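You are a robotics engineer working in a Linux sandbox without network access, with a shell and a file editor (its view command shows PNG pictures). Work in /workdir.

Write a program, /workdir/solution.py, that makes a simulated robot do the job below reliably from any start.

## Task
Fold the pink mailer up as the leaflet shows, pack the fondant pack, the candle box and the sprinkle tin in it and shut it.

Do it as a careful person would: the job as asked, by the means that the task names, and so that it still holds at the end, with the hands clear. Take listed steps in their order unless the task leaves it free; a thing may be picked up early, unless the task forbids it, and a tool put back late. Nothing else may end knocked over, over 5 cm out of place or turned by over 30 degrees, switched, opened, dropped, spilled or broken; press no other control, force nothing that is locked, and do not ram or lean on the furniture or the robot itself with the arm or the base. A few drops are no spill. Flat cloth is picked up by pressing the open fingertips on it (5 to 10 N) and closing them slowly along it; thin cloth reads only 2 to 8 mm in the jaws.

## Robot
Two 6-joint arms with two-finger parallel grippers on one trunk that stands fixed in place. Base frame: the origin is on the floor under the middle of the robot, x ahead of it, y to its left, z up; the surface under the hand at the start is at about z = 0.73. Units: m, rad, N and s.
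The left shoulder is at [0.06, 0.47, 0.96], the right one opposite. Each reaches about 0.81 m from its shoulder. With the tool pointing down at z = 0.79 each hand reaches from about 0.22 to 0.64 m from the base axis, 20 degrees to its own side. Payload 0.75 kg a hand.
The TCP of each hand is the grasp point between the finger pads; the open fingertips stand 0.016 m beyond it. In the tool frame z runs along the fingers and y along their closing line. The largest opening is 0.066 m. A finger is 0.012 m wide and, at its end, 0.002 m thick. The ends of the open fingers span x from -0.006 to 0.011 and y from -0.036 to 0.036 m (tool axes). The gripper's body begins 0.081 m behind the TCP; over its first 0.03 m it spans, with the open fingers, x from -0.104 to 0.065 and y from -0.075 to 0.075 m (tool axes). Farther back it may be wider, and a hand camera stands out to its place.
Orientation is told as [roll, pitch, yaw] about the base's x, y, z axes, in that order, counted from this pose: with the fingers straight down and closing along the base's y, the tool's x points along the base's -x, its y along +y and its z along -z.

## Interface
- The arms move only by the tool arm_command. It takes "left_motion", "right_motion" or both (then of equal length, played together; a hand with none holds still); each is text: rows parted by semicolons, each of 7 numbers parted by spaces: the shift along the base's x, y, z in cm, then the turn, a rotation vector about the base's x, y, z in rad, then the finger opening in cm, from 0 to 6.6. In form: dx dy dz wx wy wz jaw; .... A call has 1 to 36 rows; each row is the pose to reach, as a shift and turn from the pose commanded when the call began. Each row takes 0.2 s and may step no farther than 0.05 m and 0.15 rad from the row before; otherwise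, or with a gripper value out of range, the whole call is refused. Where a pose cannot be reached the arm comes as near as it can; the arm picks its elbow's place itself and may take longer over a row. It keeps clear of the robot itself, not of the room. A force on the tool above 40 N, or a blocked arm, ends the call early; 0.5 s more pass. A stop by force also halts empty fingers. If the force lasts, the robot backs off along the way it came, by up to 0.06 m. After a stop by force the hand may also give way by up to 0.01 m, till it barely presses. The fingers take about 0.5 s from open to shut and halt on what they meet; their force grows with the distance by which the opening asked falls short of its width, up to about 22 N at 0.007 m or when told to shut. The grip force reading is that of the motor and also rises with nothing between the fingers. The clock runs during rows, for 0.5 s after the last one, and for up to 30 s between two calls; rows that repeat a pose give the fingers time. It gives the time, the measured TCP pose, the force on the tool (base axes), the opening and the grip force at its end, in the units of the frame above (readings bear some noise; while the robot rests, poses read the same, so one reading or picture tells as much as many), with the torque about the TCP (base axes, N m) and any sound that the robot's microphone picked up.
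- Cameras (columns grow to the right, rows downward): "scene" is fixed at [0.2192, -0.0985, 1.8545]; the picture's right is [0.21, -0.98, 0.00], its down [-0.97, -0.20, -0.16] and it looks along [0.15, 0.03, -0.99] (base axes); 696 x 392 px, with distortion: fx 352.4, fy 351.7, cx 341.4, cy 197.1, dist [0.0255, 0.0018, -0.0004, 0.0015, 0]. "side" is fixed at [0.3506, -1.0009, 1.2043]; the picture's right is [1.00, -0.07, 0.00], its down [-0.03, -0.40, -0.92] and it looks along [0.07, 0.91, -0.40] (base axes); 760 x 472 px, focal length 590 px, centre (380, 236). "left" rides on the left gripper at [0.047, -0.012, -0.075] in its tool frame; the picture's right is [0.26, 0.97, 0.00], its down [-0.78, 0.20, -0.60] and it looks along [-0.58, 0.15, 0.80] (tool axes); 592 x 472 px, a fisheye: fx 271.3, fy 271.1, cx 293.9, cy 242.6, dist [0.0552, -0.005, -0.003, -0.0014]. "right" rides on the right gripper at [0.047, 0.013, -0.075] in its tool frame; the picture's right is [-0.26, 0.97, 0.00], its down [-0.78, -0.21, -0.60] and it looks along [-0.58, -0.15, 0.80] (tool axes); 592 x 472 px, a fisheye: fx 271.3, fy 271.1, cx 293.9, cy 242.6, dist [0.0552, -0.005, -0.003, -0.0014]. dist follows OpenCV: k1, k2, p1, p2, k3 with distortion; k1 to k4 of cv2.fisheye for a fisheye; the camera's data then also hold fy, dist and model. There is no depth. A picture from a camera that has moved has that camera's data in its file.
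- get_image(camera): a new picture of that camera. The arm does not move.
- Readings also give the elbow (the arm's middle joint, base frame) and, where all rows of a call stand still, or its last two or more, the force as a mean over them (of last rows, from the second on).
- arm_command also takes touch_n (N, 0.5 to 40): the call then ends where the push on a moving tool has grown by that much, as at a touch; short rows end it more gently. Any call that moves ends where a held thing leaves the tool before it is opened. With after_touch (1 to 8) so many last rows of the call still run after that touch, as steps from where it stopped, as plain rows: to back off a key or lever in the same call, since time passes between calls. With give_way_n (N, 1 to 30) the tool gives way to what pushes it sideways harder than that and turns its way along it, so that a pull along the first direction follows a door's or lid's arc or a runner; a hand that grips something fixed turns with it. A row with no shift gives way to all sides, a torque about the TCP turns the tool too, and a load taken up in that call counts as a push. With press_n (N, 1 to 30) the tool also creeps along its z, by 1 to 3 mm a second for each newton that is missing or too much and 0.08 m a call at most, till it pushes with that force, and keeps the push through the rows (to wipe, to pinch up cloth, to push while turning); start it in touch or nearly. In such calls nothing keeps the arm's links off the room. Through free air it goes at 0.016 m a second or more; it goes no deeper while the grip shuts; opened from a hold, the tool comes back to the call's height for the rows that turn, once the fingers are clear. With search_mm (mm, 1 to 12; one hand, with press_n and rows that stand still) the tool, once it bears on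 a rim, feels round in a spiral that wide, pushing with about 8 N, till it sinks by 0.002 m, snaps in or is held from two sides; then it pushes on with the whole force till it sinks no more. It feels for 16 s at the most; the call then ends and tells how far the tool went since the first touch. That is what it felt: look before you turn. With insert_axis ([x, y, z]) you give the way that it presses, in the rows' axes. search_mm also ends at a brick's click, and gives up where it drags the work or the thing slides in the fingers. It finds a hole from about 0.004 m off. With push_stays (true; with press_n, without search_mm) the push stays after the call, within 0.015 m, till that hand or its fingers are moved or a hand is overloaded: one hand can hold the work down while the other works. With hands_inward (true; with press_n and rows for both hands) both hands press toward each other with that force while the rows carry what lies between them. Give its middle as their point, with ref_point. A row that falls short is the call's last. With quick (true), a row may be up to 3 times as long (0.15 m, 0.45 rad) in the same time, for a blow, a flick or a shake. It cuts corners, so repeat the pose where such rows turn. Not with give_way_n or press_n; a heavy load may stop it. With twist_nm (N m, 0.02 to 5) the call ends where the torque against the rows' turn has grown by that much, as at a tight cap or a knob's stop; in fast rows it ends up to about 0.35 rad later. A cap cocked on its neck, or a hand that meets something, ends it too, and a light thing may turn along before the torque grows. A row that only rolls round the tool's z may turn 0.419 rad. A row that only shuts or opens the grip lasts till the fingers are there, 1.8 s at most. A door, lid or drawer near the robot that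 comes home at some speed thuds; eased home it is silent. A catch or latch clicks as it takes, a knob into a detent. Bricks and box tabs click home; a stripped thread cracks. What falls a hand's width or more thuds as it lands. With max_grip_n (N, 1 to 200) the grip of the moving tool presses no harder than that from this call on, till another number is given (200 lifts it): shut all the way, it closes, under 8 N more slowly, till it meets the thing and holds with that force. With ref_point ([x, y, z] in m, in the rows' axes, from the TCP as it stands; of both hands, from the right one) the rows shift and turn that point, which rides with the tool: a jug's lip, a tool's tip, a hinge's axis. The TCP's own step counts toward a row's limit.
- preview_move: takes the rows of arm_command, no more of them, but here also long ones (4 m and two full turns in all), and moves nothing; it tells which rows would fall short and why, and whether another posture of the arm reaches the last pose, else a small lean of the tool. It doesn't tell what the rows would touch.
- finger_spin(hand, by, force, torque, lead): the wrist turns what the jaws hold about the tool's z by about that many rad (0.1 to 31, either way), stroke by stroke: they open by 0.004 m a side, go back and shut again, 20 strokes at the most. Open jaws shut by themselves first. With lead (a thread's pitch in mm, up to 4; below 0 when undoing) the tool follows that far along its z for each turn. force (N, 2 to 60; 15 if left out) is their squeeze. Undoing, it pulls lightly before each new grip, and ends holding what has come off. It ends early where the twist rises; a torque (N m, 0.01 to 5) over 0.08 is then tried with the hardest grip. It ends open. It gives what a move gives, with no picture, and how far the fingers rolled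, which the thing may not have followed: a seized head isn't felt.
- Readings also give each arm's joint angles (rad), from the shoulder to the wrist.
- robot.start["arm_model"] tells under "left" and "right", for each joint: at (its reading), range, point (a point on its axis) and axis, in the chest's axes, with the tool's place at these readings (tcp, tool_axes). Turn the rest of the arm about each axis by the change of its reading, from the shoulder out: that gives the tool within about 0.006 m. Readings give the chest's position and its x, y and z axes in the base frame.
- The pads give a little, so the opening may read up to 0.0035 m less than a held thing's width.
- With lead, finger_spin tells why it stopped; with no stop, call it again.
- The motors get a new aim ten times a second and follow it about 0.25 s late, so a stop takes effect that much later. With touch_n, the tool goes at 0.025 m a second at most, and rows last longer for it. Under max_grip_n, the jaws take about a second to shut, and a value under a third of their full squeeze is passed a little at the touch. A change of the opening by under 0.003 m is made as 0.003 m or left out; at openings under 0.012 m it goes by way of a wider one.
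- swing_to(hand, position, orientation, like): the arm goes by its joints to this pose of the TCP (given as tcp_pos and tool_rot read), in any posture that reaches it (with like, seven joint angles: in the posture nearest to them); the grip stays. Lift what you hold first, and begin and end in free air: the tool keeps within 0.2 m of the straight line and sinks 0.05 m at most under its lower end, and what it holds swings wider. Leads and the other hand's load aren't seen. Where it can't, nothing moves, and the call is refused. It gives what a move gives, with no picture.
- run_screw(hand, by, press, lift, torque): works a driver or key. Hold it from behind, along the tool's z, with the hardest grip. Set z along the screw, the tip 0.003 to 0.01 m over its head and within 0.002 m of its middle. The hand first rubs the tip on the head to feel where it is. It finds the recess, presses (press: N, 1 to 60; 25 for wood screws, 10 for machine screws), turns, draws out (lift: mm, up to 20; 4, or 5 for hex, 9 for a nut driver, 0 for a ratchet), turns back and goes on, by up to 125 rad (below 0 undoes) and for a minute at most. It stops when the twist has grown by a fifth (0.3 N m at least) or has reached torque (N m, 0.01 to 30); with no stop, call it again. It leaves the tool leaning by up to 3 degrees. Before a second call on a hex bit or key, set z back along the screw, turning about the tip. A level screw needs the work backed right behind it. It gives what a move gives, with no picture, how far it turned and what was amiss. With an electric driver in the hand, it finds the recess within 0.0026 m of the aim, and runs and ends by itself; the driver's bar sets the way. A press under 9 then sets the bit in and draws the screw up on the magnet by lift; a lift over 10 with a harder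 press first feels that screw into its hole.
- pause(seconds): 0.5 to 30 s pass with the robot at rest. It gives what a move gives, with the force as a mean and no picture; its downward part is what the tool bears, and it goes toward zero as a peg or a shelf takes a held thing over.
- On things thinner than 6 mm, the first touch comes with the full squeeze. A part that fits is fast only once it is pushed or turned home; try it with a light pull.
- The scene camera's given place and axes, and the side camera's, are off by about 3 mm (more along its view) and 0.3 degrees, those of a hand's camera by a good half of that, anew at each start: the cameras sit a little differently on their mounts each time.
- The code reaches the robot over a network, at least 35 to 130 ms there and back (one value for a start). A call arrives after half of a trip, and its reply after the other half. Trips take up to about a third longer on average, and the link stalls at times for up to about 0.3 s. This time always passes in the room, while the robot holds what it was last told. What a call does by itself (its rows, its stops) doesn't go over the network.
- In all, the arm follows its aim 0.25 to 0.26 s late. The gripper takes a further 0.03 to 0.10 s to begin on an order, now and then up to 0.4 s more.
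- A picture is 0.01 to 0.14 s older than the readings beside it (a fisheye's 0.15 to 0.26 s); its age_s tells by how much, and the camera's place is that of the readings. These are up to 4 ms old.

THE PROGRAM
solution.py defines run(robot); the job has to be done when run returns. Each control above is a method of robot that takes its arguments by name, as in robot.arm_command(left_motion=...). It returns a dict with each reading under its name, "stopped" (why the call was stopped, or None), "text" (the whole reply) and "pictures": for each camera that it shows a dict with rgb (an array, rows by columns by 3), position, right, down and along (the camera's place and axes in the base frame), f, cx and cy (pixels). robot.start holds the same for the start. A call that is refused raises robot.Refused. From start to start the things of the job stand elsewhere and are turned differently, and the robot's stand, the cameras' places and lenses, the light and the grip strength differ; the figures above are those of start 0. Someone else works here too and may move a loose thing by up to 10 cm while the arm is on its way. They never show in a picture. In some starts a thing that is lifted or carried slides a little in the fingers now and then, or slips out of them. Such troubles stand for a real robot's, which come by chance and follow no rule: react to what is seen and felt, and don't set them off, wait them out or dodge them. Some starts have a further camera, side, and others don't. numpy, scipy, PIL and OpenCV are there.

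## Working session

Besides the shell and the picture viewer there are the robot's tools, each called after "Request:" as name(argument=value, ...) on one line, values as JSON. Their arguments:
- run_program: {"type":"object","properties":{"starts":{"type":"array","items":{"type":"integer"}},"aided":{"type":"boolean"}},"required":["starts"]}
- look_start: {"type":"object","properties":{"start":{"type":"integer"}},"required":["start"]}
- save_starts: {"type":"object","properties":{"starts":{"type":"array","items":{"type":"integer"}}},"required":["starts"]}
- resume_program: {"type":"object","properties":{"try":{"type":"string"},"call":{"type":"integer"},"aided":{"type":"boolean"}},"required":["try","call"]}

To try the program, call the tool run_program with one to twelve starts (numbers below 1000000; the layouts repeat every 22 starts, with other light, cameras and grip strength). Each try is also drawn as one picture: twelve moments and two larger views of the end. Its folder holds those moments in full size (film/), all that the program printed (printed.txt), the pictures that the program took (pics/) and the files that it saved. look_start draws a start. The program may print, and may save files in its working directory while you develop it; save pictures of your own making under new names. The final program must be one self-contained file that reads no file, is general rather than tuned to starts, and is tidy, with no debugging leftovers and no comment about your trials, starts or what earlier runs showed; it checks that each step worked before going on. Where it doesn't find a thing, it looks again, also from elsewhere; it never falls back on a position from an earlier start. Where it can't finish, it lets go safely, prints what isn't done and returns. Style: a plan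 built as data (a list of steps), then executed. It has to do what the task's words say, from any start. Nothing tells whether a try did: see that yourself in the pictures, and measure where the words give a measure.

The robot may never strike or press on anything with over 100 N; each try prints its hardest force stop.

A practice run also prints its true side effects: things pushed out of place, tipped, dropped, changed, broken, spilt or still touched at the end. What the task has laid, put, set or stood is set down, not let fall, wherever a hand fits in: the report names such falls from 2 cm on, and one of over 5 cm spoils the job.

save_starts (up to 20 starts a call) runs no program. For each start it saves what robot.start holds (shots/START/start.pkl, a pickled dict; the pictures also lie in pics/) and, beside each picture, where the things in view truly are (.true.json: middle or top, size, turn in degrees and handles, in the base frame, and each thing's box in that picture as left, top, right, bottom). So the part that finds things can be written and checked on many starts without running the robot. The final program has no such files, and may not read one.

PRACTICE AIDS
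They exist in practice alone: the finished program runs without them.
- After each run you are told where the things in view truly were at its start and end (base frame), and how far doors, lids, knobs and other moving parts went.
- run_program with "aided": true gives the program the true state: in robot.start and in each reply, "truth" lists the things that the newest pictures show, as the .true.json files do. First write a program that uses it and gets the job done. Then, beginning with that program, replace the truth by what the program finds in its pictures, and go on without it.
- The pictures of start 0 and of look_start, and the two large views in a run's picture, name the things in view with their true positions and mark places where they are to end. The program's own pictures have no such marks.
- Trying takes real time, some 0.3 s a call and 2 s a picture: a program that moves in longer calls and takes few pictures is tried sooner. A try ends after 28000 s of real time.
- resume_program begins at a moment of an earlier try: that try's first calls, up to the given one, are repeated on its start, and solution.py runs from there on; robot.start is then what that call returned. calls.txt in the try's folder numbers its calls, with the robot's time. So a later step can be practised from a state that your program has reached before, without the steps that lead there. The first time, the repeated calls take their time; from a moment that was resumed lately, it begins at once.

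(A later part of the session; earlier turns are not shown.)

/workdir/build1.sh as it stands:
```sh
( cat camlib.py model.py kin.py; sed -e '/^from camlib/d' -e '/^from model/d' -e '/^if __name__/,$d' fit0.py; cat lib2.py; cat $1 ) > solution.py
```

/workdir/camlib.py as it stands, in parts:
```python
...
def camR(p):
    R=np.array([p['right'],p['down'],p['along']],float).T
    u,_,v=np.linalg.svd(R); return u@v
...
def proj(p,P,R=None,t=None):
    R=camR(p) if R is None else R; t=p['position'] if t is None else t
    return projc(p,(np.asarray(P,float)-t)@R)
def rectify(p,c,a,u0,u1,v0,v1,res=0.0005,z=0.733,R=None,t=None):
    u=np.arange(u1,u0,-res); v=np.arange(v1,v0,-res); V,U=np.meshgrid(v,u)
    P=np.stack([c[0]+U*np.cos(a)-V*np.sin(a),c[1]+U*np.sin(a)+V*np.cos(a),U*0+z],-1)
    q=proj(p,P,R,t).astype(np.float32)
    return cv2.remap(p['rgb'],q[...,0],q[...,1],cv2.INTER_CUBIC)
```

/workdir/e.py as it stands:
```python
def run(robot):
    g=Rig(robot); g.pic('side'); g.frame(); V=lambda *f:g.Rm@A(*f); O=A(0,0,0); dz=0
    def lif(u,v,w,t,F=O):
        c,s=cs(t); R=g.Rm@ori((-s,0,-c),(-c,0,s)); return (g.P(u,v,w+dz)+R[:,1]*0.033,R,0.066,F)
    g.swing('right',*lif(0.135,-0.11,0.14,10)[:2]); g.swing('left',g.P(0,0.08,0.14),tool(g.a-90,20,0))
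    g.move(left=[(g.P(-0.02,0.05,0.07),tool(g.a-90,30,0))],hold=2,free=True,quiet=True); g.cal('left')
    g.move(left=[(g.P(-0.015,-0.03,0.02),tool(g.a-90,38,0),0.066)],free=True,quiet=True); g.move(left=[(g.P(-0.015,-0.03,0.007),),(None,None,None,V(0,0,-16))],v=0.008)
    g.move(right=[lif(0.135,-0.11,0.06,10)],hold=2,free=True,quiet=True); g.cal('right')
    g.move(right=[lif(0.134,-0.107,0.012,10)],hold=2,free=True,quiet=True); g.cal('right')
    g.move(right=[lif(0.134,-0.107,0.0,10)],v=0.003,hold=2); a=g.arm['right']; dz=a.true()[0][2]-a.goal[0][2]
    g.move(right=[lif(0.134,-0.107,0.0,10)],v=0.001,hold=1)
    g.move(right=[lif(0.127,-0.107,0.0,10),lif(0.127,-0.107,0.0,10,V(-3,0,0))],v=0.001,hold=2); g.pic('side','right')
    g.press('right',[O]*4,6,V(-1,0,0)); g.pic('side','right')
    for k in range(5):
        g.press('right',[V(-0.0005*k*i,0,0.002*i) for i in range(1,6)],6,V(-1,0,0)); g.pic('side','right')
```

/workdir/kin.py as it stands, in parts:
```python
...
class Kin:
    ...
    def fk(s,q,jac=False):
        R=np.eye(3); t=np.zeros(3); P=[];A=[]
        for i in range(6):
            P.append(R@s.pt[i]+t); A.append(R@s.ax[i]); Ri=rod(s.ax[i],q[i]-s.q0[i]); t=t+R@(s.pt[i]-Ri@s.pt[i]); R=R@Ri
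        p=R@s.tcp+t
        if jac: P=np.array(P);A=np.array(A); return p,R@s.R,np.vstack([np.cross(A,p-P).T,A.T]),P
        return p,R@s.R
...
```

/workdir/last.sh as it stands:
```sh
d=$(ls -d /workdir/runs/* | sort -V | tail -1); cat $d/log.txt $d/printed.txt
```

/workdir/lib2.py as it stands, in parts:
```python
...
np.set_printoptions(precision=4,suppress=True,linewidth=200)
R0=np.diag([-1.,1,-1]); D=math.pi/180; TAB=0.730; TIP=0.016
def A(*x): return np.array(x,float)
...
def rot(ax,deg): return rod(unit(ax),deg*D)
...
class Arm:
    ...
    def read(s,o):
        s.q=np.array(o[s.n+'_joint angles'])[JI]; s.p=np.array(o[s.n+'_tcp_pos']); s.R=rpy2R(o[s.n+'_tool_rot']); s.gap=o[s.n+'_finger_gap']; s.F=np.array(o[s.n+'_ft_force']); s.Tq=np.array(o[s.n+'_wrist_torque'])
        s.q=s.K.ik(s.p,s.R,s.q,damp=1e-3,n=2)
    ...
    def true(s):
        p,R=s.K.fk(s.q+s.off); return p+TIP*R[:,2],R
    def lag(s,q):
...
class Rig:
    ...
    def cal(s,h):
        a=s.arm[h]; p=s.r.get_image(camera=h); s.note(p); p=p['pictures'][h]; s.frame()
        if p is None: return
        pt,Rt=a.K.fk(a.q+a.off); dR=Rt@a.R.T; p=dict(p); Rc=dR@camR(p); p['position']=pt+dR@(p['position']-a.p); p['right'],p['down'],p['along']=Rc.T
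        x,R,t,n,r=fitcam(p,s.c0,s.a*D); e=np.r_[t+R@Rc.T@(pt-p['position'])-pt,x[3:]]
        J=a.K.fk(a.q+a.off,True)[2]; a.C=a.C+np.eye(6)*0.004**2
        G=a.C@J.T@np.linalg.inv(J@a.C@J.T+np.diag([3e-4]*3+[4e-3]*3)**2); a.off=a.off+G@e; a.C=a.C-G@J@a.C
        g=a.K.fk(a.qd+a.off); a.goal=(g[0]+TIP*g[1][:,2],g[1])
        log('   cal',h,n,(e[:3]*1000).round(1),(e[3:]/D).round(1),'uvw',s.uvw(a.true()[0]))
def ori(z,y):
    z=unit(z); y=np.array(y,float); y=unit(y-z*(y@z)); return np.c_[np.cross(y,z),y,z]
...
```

Request:
run_program(starts=[2], aided=true)

```text
start 2: the program ran to its end; ended at 27 s after 34 calls; force stops 0; side effects: kit box is still touched; picture: runs/020_start2/film.png
truly, at the start (base frame, m): pink mailer middle [0.278, -0.087, 0.731], turned -104.0 degrees; fondant pack middle [0.436, 0.239, 0.746], turned -142.0 degrees; pink mailer inside top [0.282, -0.088, 0.733], turned -104.0 degrees; candle box middle [0.498, 0.173, 0.746], turned -133.0 degrees; sprinkle tin middle [0.375, 0.305, 0.746], turned -137.0 degrees; goods board middle [0.436, 0.239, 0.734], turned -137.0 degrees; pink mailer left back ear middle [0.399, 0.003, 0.731], turned to 0.0 degrees (shut 90.0, open 0.0); pink mailer back wall middle [0.371, -0.111, 0.731], turned to -0.0 degrees (shut 90.0, open 0.0); pink mailer left outer wall middle [0.311, 0.039, 0.731], turned to -0.0 degrees (shut 90.0, open 0.0); pink mailer left wall top middle [0.321, 0.078, 0.731], turned to 0.0 degrees (shut 90.0, open 0.0); pink mailer left lid wing middle [0.489, -0.028, 0.731], turned to 0.0 degrees (shut 90.0, open 0.0); pink mailer lid middle [0.462, -0.134, 0.731], turned to -0.0 degrees (shut 90.0, open 0.0); pink mailer left inner wall middle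 [0.33, 0.116, 0.731], turned to 0.0 degrees (shut 90.0, open 0.0); pink mailer left front ear middle [0.216, 0.049, 0.731], turned to -0.0 degrees (shut 90.0, open 0.0); pink mailer front wall middle [0.186, -0.063, 0.731], turned to 0.0 degrees (shut 90.0, open 0.0); pink mailer right back ear middle [0.341, -0.223, 0.731], turned to 0.0 degrees (shut 90.0, open 0.0)
truly, at the end (base frame, m): pink mailer middle [0.279, -0.088, 0.731], turned -104.0 degrees; fondant pack middle [0.436, 0.239, 0.746], turned -142.0 degrees; pink mailer inside top [0.283, -0.089, 0.733], turned -104.0 degrees; candle box middle [0.498, 0.173, 0.746], turned -133.0 degrees; sprinkle tin middle [0.375, 0.305, 0.746], turned -137.0 degrees; pink mailer right outer wall middle [0.247, -0.214, 0.732], turned to 0.0 degrees (shut 90.0, open 0.0); pink mailer front wall middle [0.187, -0.065, 0.732], turned to 0.0 degrees (shut 90.0, open 0.0); pink mailer right back ear middle [0.341, -0.224, 0.732], turned to -0.0 degrees (shut 90.0, open 0.0); pink mailer right wall top middle [0.237, -0.253, 0.732], turned to -0.0 degrees (shut 90.0, open 0.0); pink mailer back wall middle [0.372, -0.112, 0.732], turned to 0.4 degrees (shut 90.0, open 0.0); pink mailer right front ear middle [0.159, -0.178, 0.732], turned to 0.0 degrees (shut 90.0, open 0.0); pink mailer right inner wall middle [0.227, -0.291, 0.732], turned to -0.0 degrees (shut 90.0, open 0.0); pink mailer left outer wall middle [0.311, 0.038, 0.732], turned to 0.0 degrees (shut 90.0, open 0.0); pink mailer left front ear middle [0.216, 0.048, 0.732], turned to 0.0 degrees (shut 90.0, open 0.0); pink mailer right lid wing middle [0.435, -0.241, 0.732], turned to -0.1 degrees (shut 90.0, open 0.0); pink mailer left back ear middle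 [0.399, 0.001, 0.732], turned to -0.0 degrees (shut 90.0, open 0.0)
truly, parts that move: pink mailer left back ear turns from 90 (shut) to 0 (open) degrees: 0 at the start, 0 to 0 on the way, -0 at the end; pink mailer back wall turns from 90 (shut) to 0 (open) degrees: -0 at the start, -0 to 12.2 on the way, 0.4 at the end; pink mailer left outer wall turns from 90 (shut) to 0 (open) degrees: -0 at the start, -0 to -0 on the way, 0 at the end; pink mailer left wall top turns from 90 (shut) to 0 (open) degrees: 0 at the start, 0 to 0 on the way, -0 at the end; pink mailer left lid wing turns from 90 (shut) to 0 (open) degrees: 0 at the start, 0 to 0 on the way, 0 at the end; pink mailer lid turns from 90 (shut) to 0 (open) degrees: -0 at the start, -0.6 to -0 on the way, -0.6 at the end; pink mailer left inner wall turns from 90 (shut) to 0 (open) degrees: 0 at the start, 0 to 0 on the way, 0 at the end; pink mailer left front ear turns from 90 (shut) to 0 (open) degrees: -0 at the start, -0 to -0 on the way, 0 at the end
```

```bash
cd /workdir && sh last.sh | cut -c1-250; I=2,3,4,5,6,7 python3 mont.py side 3 0.7 80 0 680 472
```

```text
   M [0.278, -0.087, 0.731] -104.0 0 {}
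   cal left 146 [ 0.  -1.5 -0. ] [ 0.3  0.4 -0.2] uvw [-20.5  51.   67.6]
  8.6 l uvw [-14.7 -31.9   6.8] err [ 0.3 -1.9 -0.2] F [-5.4 12.1 27.4] gap 0.0659
   cal right 217 [ 0.9 -3.2  4.9] [-0.8  1.9 -3.8] uvw [ 102.5 -111.    71. ]
   cal right 178 [ 0.1 -0.7  0.5] [-0.1  0.2 -0. ] uvw [ 101.7 -108.7   18.8]
 13.5 r uvw [ 100.2 -109.3    9.1] err [-1.3 -2.3  3.4] F [-7.  -6.8 17.2] gap 0.0651
 15.0 r uvw [ 100.  -109.4    9.4] err [-1.5 -2.4  0.2] F [ 4.8  1.3 -0.2] gap 0.0655
 17.6 r uvw [  96.9 -107.3    9.5] err [ 2.4 -0.3  0.3] F [ 7.8  1.4 -1.3] gap 0.0659
   M [0.279, -0.088, 0.731] -104.0 0 {}
 19.1 r press uvw [  95.7 -107.     9.2] F [12.2  5.6 -4.4] None []
   M [0.279, -0.088, 0.731] -104.0 0 {}
 20.7 r press uvw [  95.5 -107.    17.4] F [10.6  6.  -7.7] None []
   M [0.279, -0.088, 0.731] -104.0 0 {'bw': 5.6, 'rbe': 4.7}
 22.3 r press uvw [  93.7 -107.2   26.8] F [11.4  6.8 -8.6] None []
   M [0.279, -0.088, 0.731] -104.0 0 {'bw': 12.2, 'rbe': 10.6}
 24.0 r press uvw [  71.4 -105.    36.4] F [ 6.3  6.3 -5.6] None []
   M [0.279, -0.088, 0.731] -104.0 0 {}
 25.6 r press uvw [  49.8 -105.1   47. ] F [ 5.1  6.8 -4.6] None []
   M [0.279, -0.088, 0.731] -104.0 0 {}
 27.3 r press uvw [  24.5 -104.2   57.4] F [ 5.7  6.6 -4.2] None []
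   M [0.279, -0.088, 0.731] -104.0 0 {}
/workdir/runs/020_start2 (660, 1260, 3)
```

```bash
cd /workdir && python3 - <<'E'
import cv2,glob,numpy as np
f=sorted(glob.glob('runs/020_start2/pics/*right.png'))[4:8]; print(f)
o=[cv2.resize((255*(cv2.rotate(cv2.imread(x),cv2.ROTATE_180)[180:330,290:440]/255.)**.7).astype(np.uint8),None,fx=4,fy=4,interpolation=cv2.INTER_CUBIC) for x in f]
cv2.imwrite('v/a.png',np.vstack([np.hstack(o[:2]),np.hstack(o[2:])]))
E
```

```text
['runs/020_start2/pics/022_right.png', 'runs/020_start2/pics/025_right.png', 'runs/020_start2/pics/028_right.png', 'runs/020_start2/pics/032_right.png']
```

View /workdir/v/a.png

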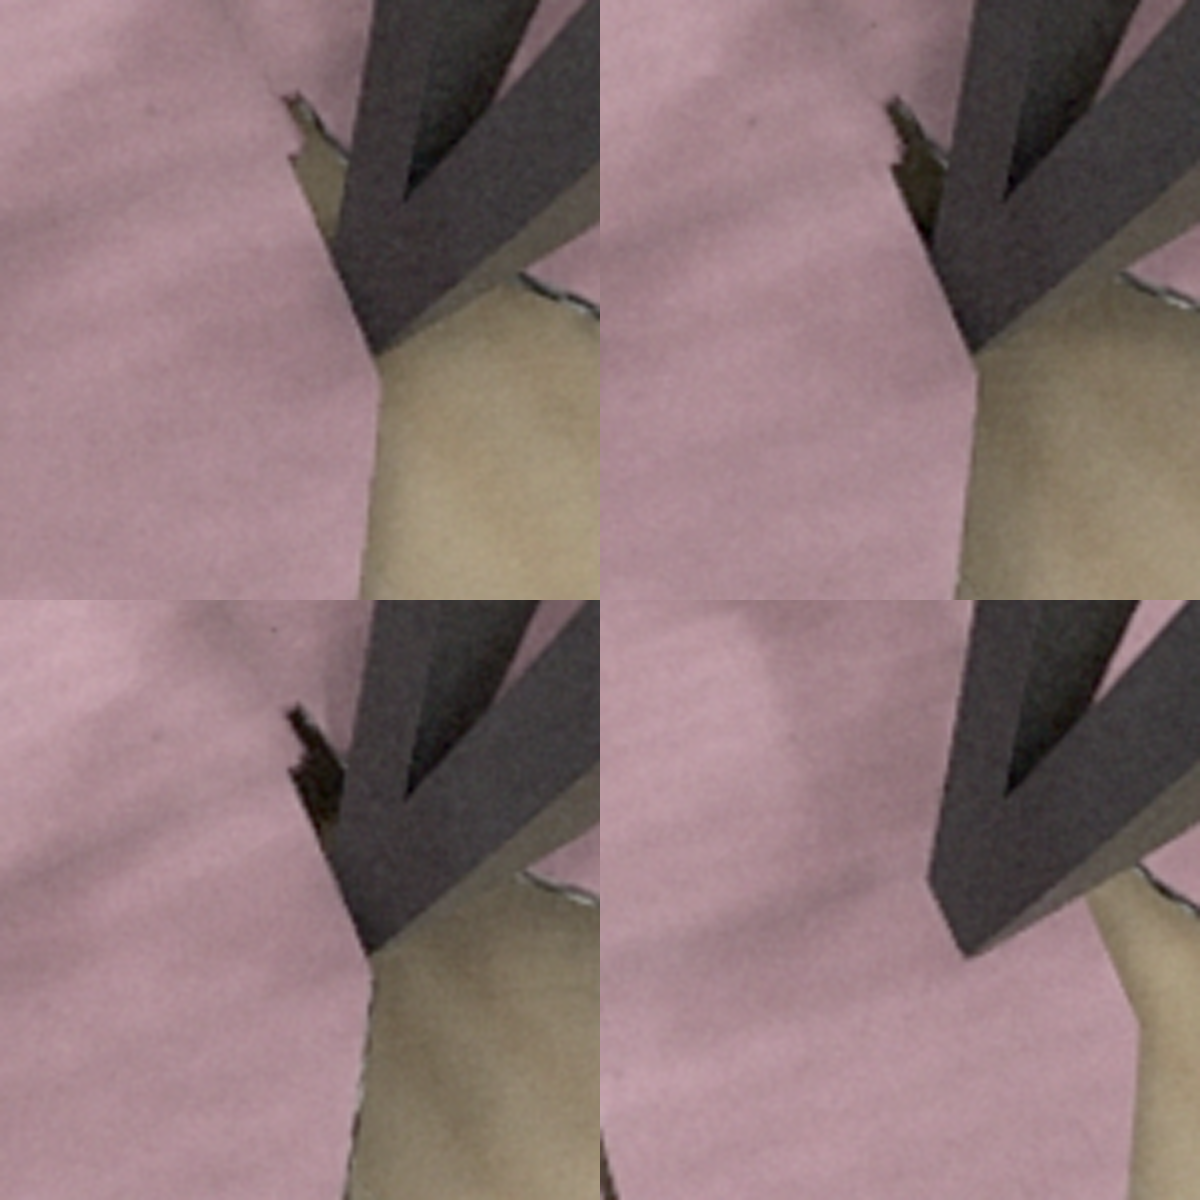

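```bash
cd /workdir && cat > an2.py <<'E'
from camlib import *
import pickle
R0=np.diag([-1.,1,-1])
out=[]
for h in ('left','right'):
    acc=[]
    for n in range(24):
        d=pickle.load(open('shots/%d/start.pkl'%n,'rb')); p=d['pictures'][h]
        R=Rot.from_euler('xyz',d[h+'_tool_rot']).as_matrix()@R0; t=np.array(d[h+'_tcp_pos'])
        if n<3: print(h,((p['position']-t)@R).round(4),(R.T@camR(p)).round(3).tolist(),p['f'],p['cx'],p['cy'])
        rows=[]
        for s in (1,-1):
            X,Z=np.meshgrid(np.arange(-0.035,0.04,0.00025),np.arange(-0.045,0.024,0.00025))
            P=np.stack([X,X*0+s*d[h+'_finger_gap']/2,Z],-1)@R.T+t; q=proj(p,P).astype(np.float32)
            rows.append(cv2.remap(p['rgb'],q[...,0],q[...,1],cv2.INTER_LINEAR))
        acc.append(np.hstack(rows))
    im=(255*(np.median(acc,0)/255)**.6).astype(np.uint8)[:,:,::-1].copy()
    for k in (0,300):
        for x in (-.006,0,.006): cv2.line(im,(k+int((x+.035)/.00025),200),(k+int((x+.035)/.00025),275),(0,255,0),1)
        cv2.line(im,(k+90,int(.061/.00025)),(k+200,int(.061/.00025)),(0,0,255),1)
    out.append(im)
cv2.imwrite('v/a.png',cv2.resize(np.vstack(out),None,fx=1.7,fy=1.7))
E
python3 an2.py
```

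```text
left [ 0.047  -0.0136 -0.0752] [[0.254, -0.776, -0.577], [0.967, 0.204, 0.152], [-0.0, -0.597, 0.803]] 271.3 293.9 242.6
left [ 0.0467 -0.0129 -0.0752] [[0.256, -0.777, -0.576], [0.967, 0.206, 0.151], [0.001, -0.595, 0.804]] 271.3 293.9 242.6
left [ 0.0464 -0.0117 -0.0754] [[0.256, -0.776, -0.577], [0.967, 0.204, 0.154], [-0.001, -0.597, 0.802]] 271.3 293.9 242.6
right [ 0.0479  0.0125 -0.0753] [[-0.258, -0.775, -0.577], [0.966, -0.208, -0.153], [-0.001, -0.597, 0.802]] 271.3 293.9 242.6
right [ 0.0472  0.012  -0.075 ] [[-0.256, -0.777, -0.575], [0.967, -0.205, -0.154], [0.002, -0.595, 0.804]] 271.3 293.9 242.6
right [ 0.0465  0.012  -0.0755] [[-0.255, -0.776, -0.577], [0.967, -0.205, -0.152], [-0.0, -0.597, 0.802]] 271.3 293.9 242.6
```

View /workdir/v/a.png

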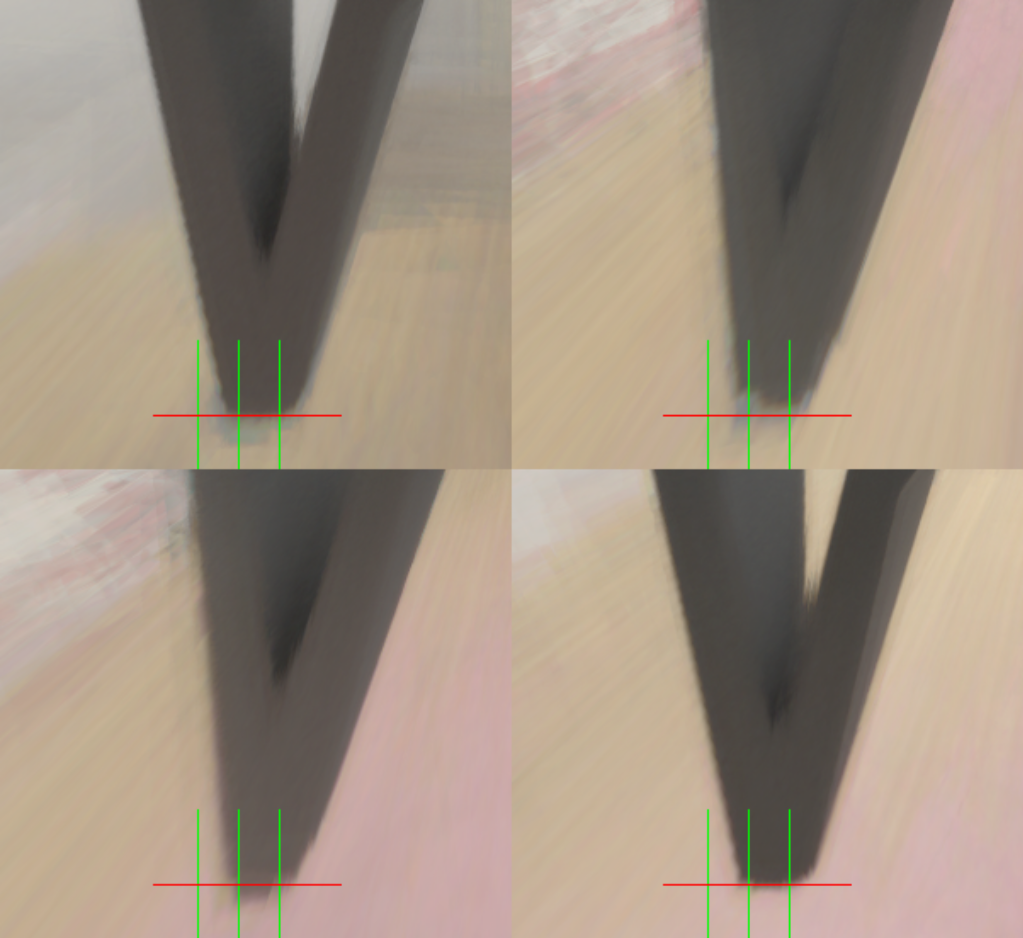

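```bash
cd /workdir
python3 - <<'E'
s=open('lib2.py').read()
s=s.replace("TIP*R[:,2]","R@TIP").replace("TIP*g[1][:,2]","g[1]@TIP").replace("TIP=0.016","TIP=np.array([.0037,0,.016])")
open('lib2.py','w').write(s)
s=open('e.py').read()
s=s.replace("R=g.Rm@ori(","R=g.Rm@rot((0,0,1),8)@ori(").replace("0.134,-0.107","0.1325,-0.102").replace("0.127,-0.107","0.128,-0.102").replace("range(5)","range(6)")
open('e.py','w').write(s)
E
grep -n TIP lib2.py | cut -c1-120; sh build1.sh e.py
```

```text
4:R0=np.diag([-1.,1,-1]); D=math.pi/180; TAB=0.730; TIP=np.array([.0037,0,.016])
24:        p,R=s.K.fk(s.q+s.off); return p+R@TIP,R
29:        q=s.K.ik(tip-R@TIP,R,s.qd+s.off)-s.off
31:        J=s.K.fk(q,True)[2]; dq=J.T@np.r_[F,np.cross(R@TIP,F)]/KP; s.push=F
42:        a=s.arm[h]; p=tip-R@TIP; s.upd(s.r.swing_to(hand=h,position=list(p),orientation=list(Rot.from_matrix(R@R0).as
102:        g=a.K.fk(a.qd+a.off); a.goal=(g[0]+g[1]@TIP,g[1])
```

Request:
run_program(starts=[2], aided=true)

```text
start 2: the program ran to its end; ended at 29 s after 37 calls; force stops 0; side effects: kit box is still touched; picture: runs/021_start2/film.png
truly, at the start (base frame, m): pink mailer middle [0.278, -0.087, 0.731], turned -104.0 degrees; fondant pack middle [0.436, 0.239, 0.746], turned -142.0 degrees; pink mailer inside top [0.282, -0.088, 0.733], turned -104.0 degrees; candle box middle [0.498, 0.173, 0.746], turned -133.0 degrees; sprinkle tin middle [0.375, 0.305, 0.746], turned -137.0 degrees; goods board middle [0.436, 0.239, 0.734], turned -137.0 degrees; pink mailer left back ear middle [0.399, 0.003, 0.731], turned to 0.0 degrees (shut 90.0, open 0.0); pink mailer back wall middle [0.371, -0.111, 0.731], turned to -0.0 degrees (shut 90.0, open 0.0); pink mailer left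 outer wall middle [0.311, 0.039, 0.731], turned to -0.0 degrees (shut 90.0, open 0.0); pink mailer left wall top middle [0.321, 0.078, 0.731], turned to 0.0 degrees (shut 90.0, open 0.0); pink mailer left lid wing middle [0.489, -0.028, 0.731], turned to 0.0 degrees (shut 90.0, open 0.0); pink mailer lid middle [0.462, -0.134, 0.731], turned to -0.0 degrees (shut 90.0, open 0.0); pink mailer left inner wall middle [0.33, 0.116, 0.731], turned to 0.0 degrees (shut 90.0, open 0.0); pink mailer left front ear middle [0.216, 0.049, 0.731], turned to -0.0 degrees (shut 90.0, open 0.0); pink mailer front wall middle [0.186, -0.063, 0.731], turned to 0.0 degrees (shut 90.0, open 0.0); pink mailer right back ear middle [0.341, -0.223, 0.731], turned to 0.0 degrees (shut 90.0, open 0.0)
truly, at the end (base frame, m): pink mailer middle [0.279, -0.088, 0.731], turned -104.0 degrees; fondant pack middle [0.436, 0.239, 0.746], turned -142.0 degrees; pink mailer inside top [0.283, -0.089, 0.733], turned -104.0 degrees; candle box middle [0.498, 0.173, 0.746], turned -133.0 degrees; sprinkle tin middle [0.375, 0.305, 0.746], turned -137.0 degrees; pink mailer front wall middle [0.187, -0.065, 0.732], turned to 0.0 degrees (shut 90.0, open 0.0); pink mailer right outer wall middle [0.246, -0.214, 0.732], turned to 0.0 degrees (shut 90.0, open 0.0); pink mailer right wall top middle [0.236, -0.253, 0.732], turned to -0.0 degrees (shut 90.0, open 0.0); pink mailer back wall middle [0.371, -0.112, 0.732], turned to 0.3 degrees (shut 90.0, open 0.0); pink mailer right back ear middle [0.341, -0.224, 0.732], turned to 1.1 degrees (shut 90.0, open 0.0); pink mailer right front ear middle [0.159, -0.178, 0.732], turned to 0.0 degrees (shut 90.0, open 0.0); pink mailer right inner wall middle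 [0.227, -0.291, 0.732], turned to -0.0 degrees (shut 90.0, open 0.0); pink mailer left outer wall middle [0.311, 0.038, 0.732], turned to 0.0 degrees (shut 90.0, open 0.0); pink mailer left front ear middle [0.217, 0.048, 0.732], turned to 0.0 degrees (shut 90.0, open 0.0); pink mailer left back ear middle [0.399, 0.001, 0.732], turned to 0.0 degrees (shut 90.0, open 0.0); pink mailer left wall top middle [0.321, 0.076, 0.732], turned to -0.0 degrees (shut 90.0, open 0.0)
truly, parts that move: pink mailer left back ear turns from 90 (shut) to 0 (open) degrees: 0 at the start, 0 to 0 on the way, 0 at the end; pink mailer back wall turns from 90 (shut) to 0 (open) degrees: -0 at the start, -0 to 7 on the way, 0.3 at the end; pink mailer left outer wall turns from 90 (shut) to 0 (open) degrees: -0 at the start, -0 to -0 on the way, 0 at the end; pink mailer left wall top turns from 90 (shut) to 0 (open) degrees: 0 at the start, 0 to 0 on the way, -0 at the end; pink mailer left lid wing turns from 90 (shut) to 0 (open) degrees: 0 at the start, 0 to 0 on the way, 0 at the end; pink mailer lid turns from 90 (shut) to 0 (open) degrees: -0 at the start, -0.5 to -0 on the way, -0.5 at the end; pink mailer left inner wall turns from 90 (shut) to 0 (open) degrees: 0 at the start, 0 to 0 on the way, 0 at the end; pink mailer left front ear turns from 90 (shut) to 0 (open) degrees: -0 at the start, -0 to -0 on the way, 0 at the end
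```

```bash
cd /workdir && sh last.sh | cut -c1-250; cat > crop.py <<'E'
import cv2,glob,numpy as np,sys
d=sorted(glob.glob('runs/*'))[-1]; f=eval('sorted(glob.glob(d+"/pics/*%s.png"))[%s]'%(sys.argv[1],sys.argv[2])); x0,y0,x1,y1,k,c=map(int,sys.argv[3:9])
o=[cv2.resize((255*(cv2.rotate(cv2.imread(x),cv2.ROTATE_180)[y0:y1,x0:x1]/255.)**.7).astype(np.uint8),None,fx=k,fy=k,interpolation=cv2.INTER_CUBIC) for x in f]
while len(o)%c: o.append(o[0]*0)
cv2.imwrite('v/a.png',np.vstack([np.hstack(o[i:i+c]) for i in range(0,len(o),c)]))
E
python3 crop.py right 3:9 300 190 430 320 3 3
```

```text
   M [0.278, -0.087, 0.731] -104.0 0 {}
   cal left 140 [-0.7 -1.6  1.1] [ 0.3  0.4 -0. ] uvw [-21.4  50.9  68.5]
  8.7 l uvw [-15.  -32.7   5.9] err [-0.  -2.7 -1.1] F [-1.3  5.1 25.1] gap 0.0659
   cal right 228 [ 1.4 -3.1  5.1] [-0.8  1.9 -3.7] uvw [ 102.9 -115.6   70.6]
   cal right 197 [ 0.  -1.   0.2] [-0.   0.1 -0.1] uvw [ 101.  -108.3   18.6]
 13.6 r uvw [  99.1 -108.6    9. ] err [-1.2 -2.   3.3] F [-10.  -10.4  15.1] gap 0.0651
 15.2 r uvw [  98.7 -107.7    9.8] err [-1.6 -1.2  0.8] F [-1.5 -3.  -2.8] gap 0.0659
 17.3 r uvw [  98.  -105.     9.1] err [2.2 1.6 0.1] F [11.4  4.  -5. ] gap 0.0659
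   M [0.279, -0.088, 0.731] -104.0 0 {}
 18.8 r press uvw [  97.8 -105.     9.1] F [12.1  7.1 -5.2] None []
   M [0.279, -0.088, 0.731] -104.0 0 {}
 20.4 r press uvw [  97.5 -105.2   17.5] F [10.7  6.  -7.9] None []
   M [0.279, -0.088, 0.731] -104.0 0 {'bw': 7.0, 'rbe': 0.9}
 22.1 r press uvw [  82.7 -103.4   27.1] F [ 4.6  6.2 -5.3] None []
   M [0.279, -0.088, 0.731] -104.0 0 {'rbe': 1.1}
 23.7 r press uvw [  63.9 -103.5   37.1] F [ 5.8  7.4 -5.4] None []
   M [0.279, -0.088, 0.731] -104.0 0 {'rbe': 1.1}
 25.4 r press uvw [  41.4 -102.8   48.1] F [ 5.   8.  -5.2] None []
   M [0.279, -0.088, 0.731] -104.0 0 {'rbe': 1.1}
 27.0 r press uvw [  23.1 -104.9   57.9] F [ 8.7  9.  -6.3] None []
   M [0.279, -0.088, 0.731] -104.0 0 {'rbe': 1.1}
 28.7 r press uvw [   3.  -101.4   69.4] F [ 3.7  7.6 -4.7] None []
   M [0.279, -0.088, 0.731] -104.0 0 {'rbe': 1.1}
```

View /workdir/v/a.png

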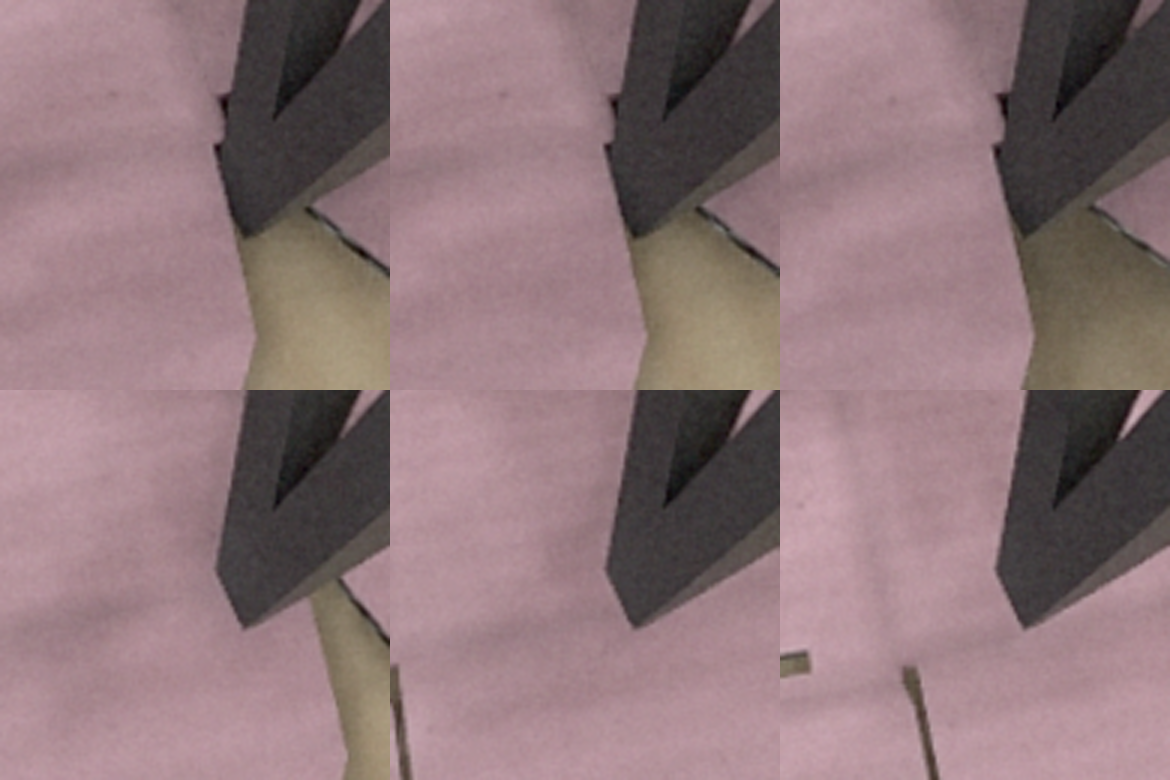

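```bash
cd /workdir && python3 - <<'E'
s=open('e.py').read()
s=s.replace("-0.015,-0.03,","-0.015,-0.065,").replace("[O]*4,6,","[O]*6,14,").replace("range(1,6)],6,","range(1,6)],14,").replace("range(6)","range(5)").replace("V(0,0,-16)","V(3,0,-18)")
open('e.py','w').write(s)
E
sh build1.sh e.py; python3 mock.py 2
```

```text
call 6 run 231 {'l plate': 9}
call 7 run 231 {'l plate': 4, 'l table': -5}
call 14 run 236 {'hands': 19}
call 17 press 222 {'hands': 19}
call 20 press 222 {'hands': 20}
call 26 press 222 {'hands': 20}
call 29 press 222 {'hands': 15}
call 32 press 222 {'hands': 11}
mock time 27 calls 34
```

Request:
run_program(starts=[2], aided=true)

```text
start 2: the program ran to its end; ended at 28 s after 34 calls; force stops 0; side effects: kit box is still touched; kit box right back ear is still touched; kit box right dust is still touched; picture: runs/022_start2/film.png
truly, at the start (base frame, m): pink mailer middle [0.278, -0.087, 0.731], turned -104.0 degrees; fondant pack middle [0.436, 0.239, 0.746], turned -142.0 degrees; pink mailer inside top [0.282, -0.088, 0.733], turned -104.0 degrees; candle box middle [0.498, 0.173, 0.746], turned -133.0 degrees; sprinkle tin middle [0.375, 0.305, 0.746], turned -137.0 degrees; goods board middle [0.436, 0.239, 0.734], turned -137.0 degrees; pink mailer left back ear middle [0.399, 0.003, 0.731], turned to 0.0 degrees (shut 90.0, open 0.0); pink mailer back wall middle [0.371, -0.111, 0.731], turned to -0.0 degrees (shut 90.0, open 0.0); pink mailer left outer wall middle [0.311, 0.039, 0.731], turned to -0.0 degrees (shut 90.0, open 0.0); pink mailer left wall top middle [0.321, 0.078, 0.731], turned to 0.0 degrees (shut 90.0, open 0.0); pink mailer left lid wing middle [0.489, -0.028, 0.731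], turned to 0.0 degrees (shut 90.0, open 0.0); pink mailer lid middle [0.462, -0.134, 0.731], turned to -0.0 degrees (shut 90.0, open 0.0); pink mailer left inner wall middle [0.33, 0.116, 0.731], turned to 0.0 degrees (shut 90.0, open 0.0); pink mailer left front ear middle [0.216, 0.049, 0.731], turned to -0.0 degrees (shut 90.0, open 0.0); pink mailer front wall middle [0.186, -0.063, 0.731], turned to 0.0 degrees (shut 90.0, open 0.0); pink mailer right back ear middle [0.341, -0.223, 0.731], turned to 0.0 degrees (shut 90.0, open 0.0)
truly, at the end (base frame, m): pink mailer middle [0.279, -0.088, 0.731], turned -105.0 degrees; fondant pack middle [0.436, 0.239, 0.746], turned -142.0 degrees; pink mailer inside top [0.282, -0.089, 0.733], turned -105.0 degrees; candle box middle [0.498, 0.173, 0.746], turned -133.0 degrees; sprinkle tin middle [0.375, 0.305, 0.746], turned -137.0 degrees; pink mailer right back ear middle [0.321, -0.22, 0.763], turned to 5.8 degrees (shut 90.0, open 0.0); pink mailer right lid wing middle [0.378, -0.227, 0.839], turned to -11.2 degrees (shut 90.0, open 0.0); pink mailer right outer wall middle [0.246, -0.214, 0.732], turned to 0.0 degrees (shut 90.0, open 0.0); pink mailer front wall middle [0.186, -0.064, 0.732], turned to 0.0 degrees (shut 90.0, open 0.0); pink mailer right front ear middle [0.158, -0.177, 0.732], turned to 0.0 degrees (shut 90.0, open 0.0); pink mailer back wall middle [0.353, -0.108, 0.763], turned to 60.1 degrees (shut 90.0, open 0.0); pink mailer right wall top middle [0.235, -0.253, 0.732], turned to -0.0 degrees (shut 90.0, open 0.0); pink mailer lid middle [0.402, -0.121, 0.843], turned to -4.0 degrees (shut 90.0, open 0.0); pink mailer right inner wall middle [0.225, -0.291, 0.732], turned to -0.0 degrees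 (shut 90.0, open 0.0); pink mailer tuck flap middle [0.45, -0.134, 0.917], turned to 0.0 degrees (shut 90.0, open 0.0); pink mailer left outer wall middle [0.312, 0.037, 0.732], turned to 0.0 degrees (shut 90.0, open 0.0)
truly, parts that move: pink mailer left back ear turns from 90 (shut) to 0 (open) degrees: 0 at the start, 0 to 0 on the way, 0 at the end; pink mailer back wall turns from 90 (shut) to 0 (open) degrees: -0 at the start, -0 to 60.1 on the way, 60.1 at the end; pink mailer left outer wall turns from 90 (shut) to 0 (open) degrees: -0 at the start, -0 to -0 on the way, 0 at the end; pink mailer left wall top turns from 90 (shut) to 0 (open) degrees: 0 at the start, 0 to 0 on the way, 0 at the end; pink mailer left lid wing turns from 90 (shut) to 0 (open) degrees: 0 at the start, 0 to 0 on the way, 0 at the end; pink mailer lid turns from 90 (shut) to 0 (open) degrees: -0 at the start, -4 to -0 on the way, -4 at the end; pink mailer left inner wall turns from 90 (shut) to 0 (open) degrees: 0 at the start, 0 to 0 on the way, 0 at the end; pink mailer left front ear turns from 90 (shut) to 0 (open) degrees: -0 at the start, -0 to -0 on the way, 0 at the end
```

```bash
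cd /workdir && sh last.sh | cut -c1-250; python3 crop.py right 3:9 300 190 430 320 3 3
```

```text
   M [0.278, -0.087, 0.731] -104.0 0 {}
   cal left 145 [ 0.3 -1.2 -0. ] [ 0.2  0.4 -0.2] uvw [-20.5  50.8  68.4]
  9.1 l uvw [-15.5 -66.6   4.6] err [-0.5 -1.6 -2.4] F [-3.2  4.4 26.1] gap 0.0657
   cal right 239 [ 0.9 -3.3  5.4] [-0.8  1.9 -3.8] uvw [ 102.  -115.9   71.6]
   cal right 200 [-0.3 -1.6  0.4] [-0.2  0.3 -0.1] uvw [ 100.7 -109.    17.5]
 14.0 r uvw [ 100.4 -108.4    9.4] err [ 0.1 -1.8  3.7] F [-4.3 -5.1 14.3] gap 0.0649
 15.6 r uvw [ 100.  -107.9   10.2] err [-0.3 -1.4  0.7] F [-2.  -2.1 -3.4] gap 0.0659
 17.7 r uvw [  98.2 -106.3    9.6] err [2.4 0.2 0.2] F [10.5  3.  -3.8] gap 0.0659
   M [0.279, -0.088, 0.731] -104.0 0 {}
 19.6 r press uvw [  96.8 -105.8   12.8] F [16.5  7.7 -5.1] None []
   M [0.279, -0.088, 0.731] -104.0 0 {'bw': 3.2}
 21.2 r press uvw [  95.2 -106.    22.6] F [16.9  7.  -6.7] None []
   M [0.279, -0.088, 0.731] -105.0 0 {'bw': 11.1, 'rbe': 1.3}
 22.9 r press uvw [  91.3 -106.5   34.2] F [17.6  5.6 -4.1] None []
   M [0.279, -0.088, 0.731] -105.0 0 {'bw': 21.0, 'rbe': 2.8}
 24.5 r press uvw [  85.5 -106.1   46. ] F [18.   4.8 -1.4] None []
   M [0.279, -0.088, 0.731] -105.0 0 {'bw': 31.7, 'rbe': 3.6}
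 26.2 r press uvw [  75.3 -105.7   58.7] F [16.8  3.5  2.5] None []
   M [0.279, -0.088, 0.731] -105.0 0 {'bw': 44.7, 'rbe': 4.6, 'rlw': -3.7}
 27.8 r press uvw [  60.3 -105.5   70.5] F [14.2 -0.5  7. ] None []
   M [0.279, -0.088, 0.731] -105.0 0 {'bw': 60.1, 'lid': -4.0, 'rbe': 5.8, 'rlw': -11.2}
```

```bash
cd /workdir
cat > an3.py <<'E'
from camlib import *
import pickle
ims=[]
for n in range(22):
    d=pickle.load(open('shots/%d/start.pkl'%n,'rb')); p=d['pictures']['scene']
    im=rectify(p,(0,0),0,0.05,0.95,-0.75,0.6,0.0045,0.73)[:,:,::-1].copy()
    px=lambda x,y:(int((0.6-y)/.0045),int((0.95-x)/.0045))
    for x in (.2,.4,.6,.8): cv2.line(im,px(x,.6),px(x,-.75),(0,255,255) if x==.6 else (0,140,140),1)
    for y in (-.4,-.2,0,.2): cv2.line(im,px(.05,y),px(.95,y),(0,255,255) if y==0 else (0,140,140),1)
    cv2.putText(im,str(n),(3,14),0,0.5,(0,0,255),2); ims.append(im)
while len(ims)%4: ims.append(ims[0]*0)
cv2.imwrite('v/a.png',np.vstack([np.hstack(ims[k:k+4]) for k in range(0,len(ims),4)]))
E
python3 an3.py; python3 - <<'E'
import json,glob,numpy as np
for n in range(22):
    T={}
    for f in glob.glob('/workdir/shots/%d/pics/*.true.json'%n):
        d=json.load(open(f)); T.update({t['name']:t for t in (d if isinstance(d,list) else d['things'])})
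    m,b=T['pink mailer'],T['goods board']; print(n,m['centre'][:2],m['yaw']+90,'board',b['centre'][:2],b['yaw'],[k for k in T if 'mailer' not in k and k not in('goods board','candle box','sprinkle tin','fondant pack')])
E
```

```text
0 [0.299, -0.285] -5.0 board [0.292, 0.153] -177.0 []
1 [0.335, -0.217] -28.0 board [0.411, 0.199] 59.0 []
2 [0.278, -0.087] -14.0 board [0.436, 0.239] -137.0 []Traceback (most recent call last):
  File "<stdin>", line 6, in <module>
KeyError: 'goods board'
```

View /workdir/v/a.png

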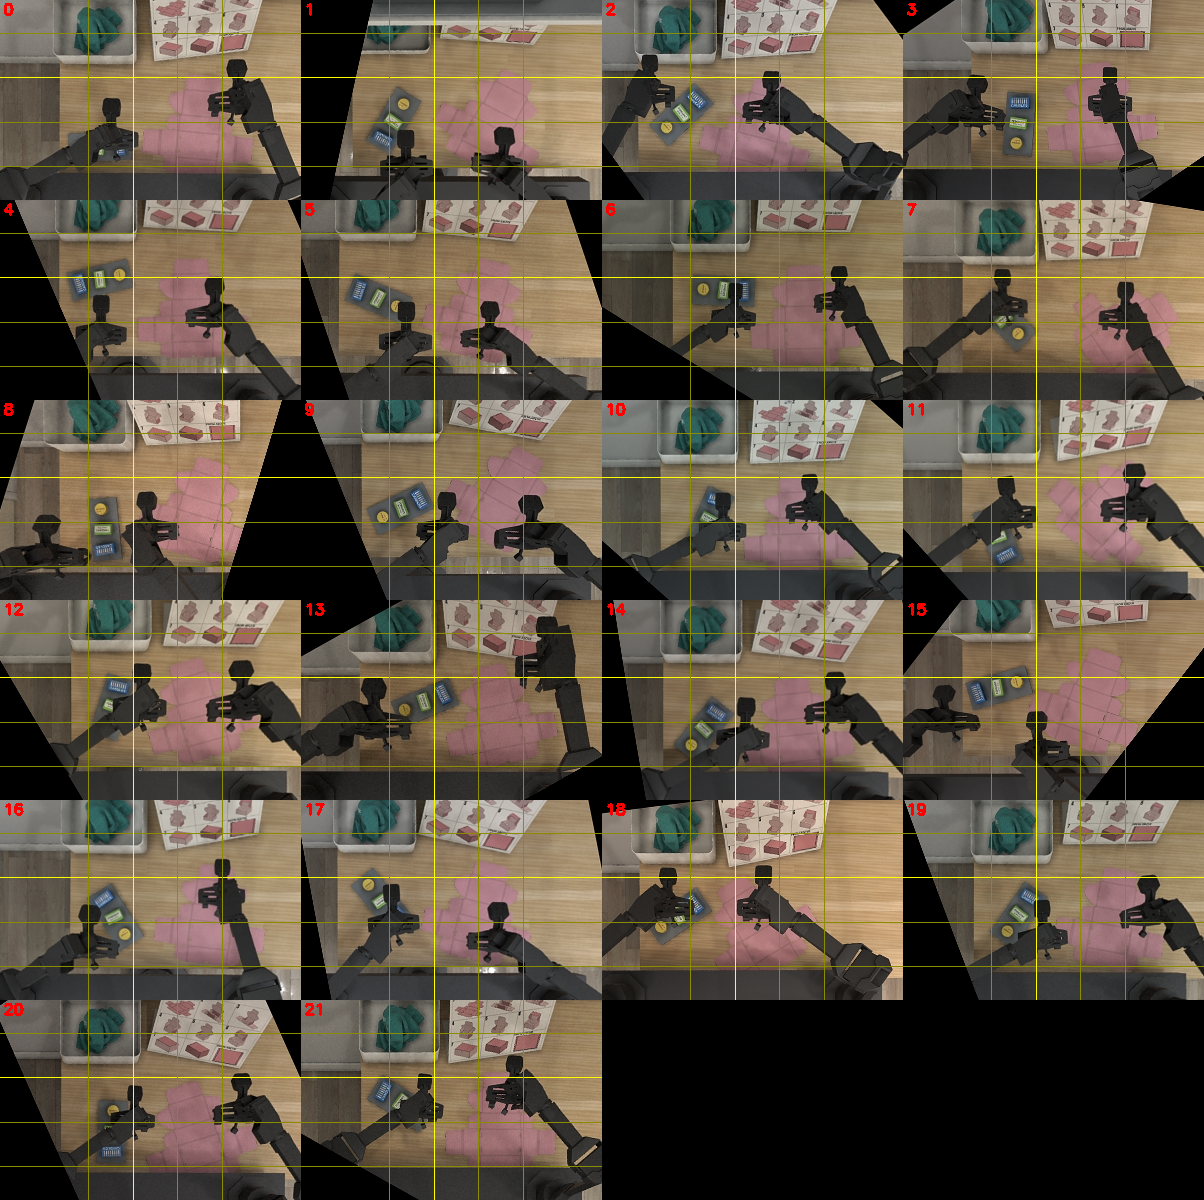

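```bash
cd /workdir && cat > lay.py <<'E'
import json,glob,numpy as np
def layout(n):
    T={}
    for f in glob.glob('/workdir/shots/%d/pics/*.true.json'%n):
        d=json.load(open(f)); T.update({t['name']:t for t in (d if isinstance(d,list) else d['things'])})
    m=T['pink mailer']; b=T.get('goods board')
    if b: c=np.array(b['centre'][:2]); a=np.radians(b['yaw'])
    else:
        c=np.array(T['fondant pack']['centre'][:2]); d=np.array((T.get('candle box') or T['sprinkle tin'])['centre'][:2])-c; a=np.arctan2(d[1],d[0])+np.pi/2
    R=np.array([[np.cos(a),-np.sin(a)],[np.sin(a),np.cos(a)]])
    return T,m['centre'][:2],m['yaw']+90,c+np.array([[.065,.14],[-.065,.14],[-.065,-.14],[.065,-.14]])@R.T
if __name__=='__main__':
    for n in range(22):
        T,c,a,B=layout(n); i=np.argsort(B[:,1])[:2]; print(n,c,a,B[i].round(3).tolist(),[(k[:4],T[k]['centre'][:2]) for k in ('candle box','sprinkle tin') if k in T])
E
python3 lay.py
```

```text
0 [0.299, -0.285] -5.0 [[0.234, 0.01], [0.364, 0.017]] [('cand', [0.297, 0.063]), ('spri', [0.287, 0.243])]
1 [0.335, -0.217] -28.0 [[0.498, 0.071], [0.564, 0.183]] [('cand', [0.333, 0.244]), ('spri', [0.488, 0.153])]
2 [0.278, -0.087] -14.0 [[0.484, 0.092], [0.579, 0.181]] [('cand', [0.498, 0.173]), ('spri', [0.375, 0.305])]
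3 [0.361, -0.303] 7.0 [[0.531, -0.009], [0.252, 0.013]] [('cand', [0.486, 0.06]), ('spri', [0.307, 0.074])]
4 [0.371, -0.265] 1.0 [[0.556, 0.0], [0.682, 0.029]] [('cand', [0.568, 0.239]), ('spri', [0.609, 0.063])]
5 [0.372, -0.189] -15.0 [[0.51, 0.102], [0.39, 0.151]] [('cand', [0.537, 0.339]), ('spri', [0.469, 0.173])]
6 [0.339, -0.312] 1.0 [[0.597, -0.087], [0.467, -0.081]] [('cand', [0.534, -0.034]), ('spri', [0.542, 0.146])]
7 [0.306, -0.347] -56.0 [[0.36, -0.003], [0.268, 0.089]] [('cand', [0.477, 0.206]), ('spri', [0.35, 0.078])]
8 [0.371, -0.272] -16.0 [[0.23, 0.051], [0.509, 0.075]] [('cand', [0.274, 0.12]), ('spri', [0.454, 0.136])]
9 [0.438, -0.268] -29.0 [[0.464, 0.005], [0.582, 0.06]] [('cand', [0.503, 0.078]), ('spri', [0.426, 0.24])]
10 [0.288, -0.285] 2.0 [[0.514, 0.001], [0.257, 0.111]] [('cand', [0.493, 0.081]), ('spri', [0.328, 0.152])]
11 [0.4, -0.264] -42.0 [[0.23, 0.058], [0.485, 0.172]] [('cand', [0.249, 0.137]), ('spri', [0.413, 0.21])]
12 [0.366, -0.311] 15.0 [[0.578, -0.002], [0.31, 0.08]] [('cand', [0.549, 0.074]), ('spri', [0.377, 0.127])]
13 [0.347, -0.303] 11.0 [[0.481, -0.113], [0.6, -0.063]] [('cand', [0.521, -0.042]), ('spri', [0.451, 0.124])]
14 [0.28, -0.275] 6.0 [[0.433, 0.012], [0.514, 0.113]] [('cand', [0.434, 0.094]), ('spri', [0.293, 0.206])]
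15 [0.419, -0.211] -20.0 [[0.53, 0.015], [0.655, 0.05]] [('cand', [0.53, 0.253]), ('spri', [0.579, 0.08])]
16 [0.35, -0.341] -6.0 [[0.342, -0.049], [0.273, 0.061]] [('cand', [0.503, 0.128]), ('spri', [0.35, 0.033])]
17 [0.359, -0.189] -14.0 [[0.428, 0.097], [0.346, 0.198]] [('cand', [0.426, 0.179]), ('spri', [0.565, 0.293])]
18 [0.309, -0.138] 31.0 [[0.449, 0.105], [0.557, 0.177]] [('cand', [0.476, 0.183]), ('spri', [0.374, 0.331])]
19 [0.329, -0.326] -10.0 [[0.509, -0.053], [0.584, 0.054]] [('cand', [0.506, 0.03]), ('spri', [0.358, 0.132])]
20 [0.268, -0.295] 17.0 [[0.497, 0.036], [0.217, 0.046]] [('cand', [0.269, 0.109]), ('spri', [0.449, 0.103])]
21 [0.305, -0.291] 0.0 [[0.46, 0.004], [0.35, 0.073]] [('cand', [0.527, 0.233]), ('spri', [0.431, 0.081])]
```

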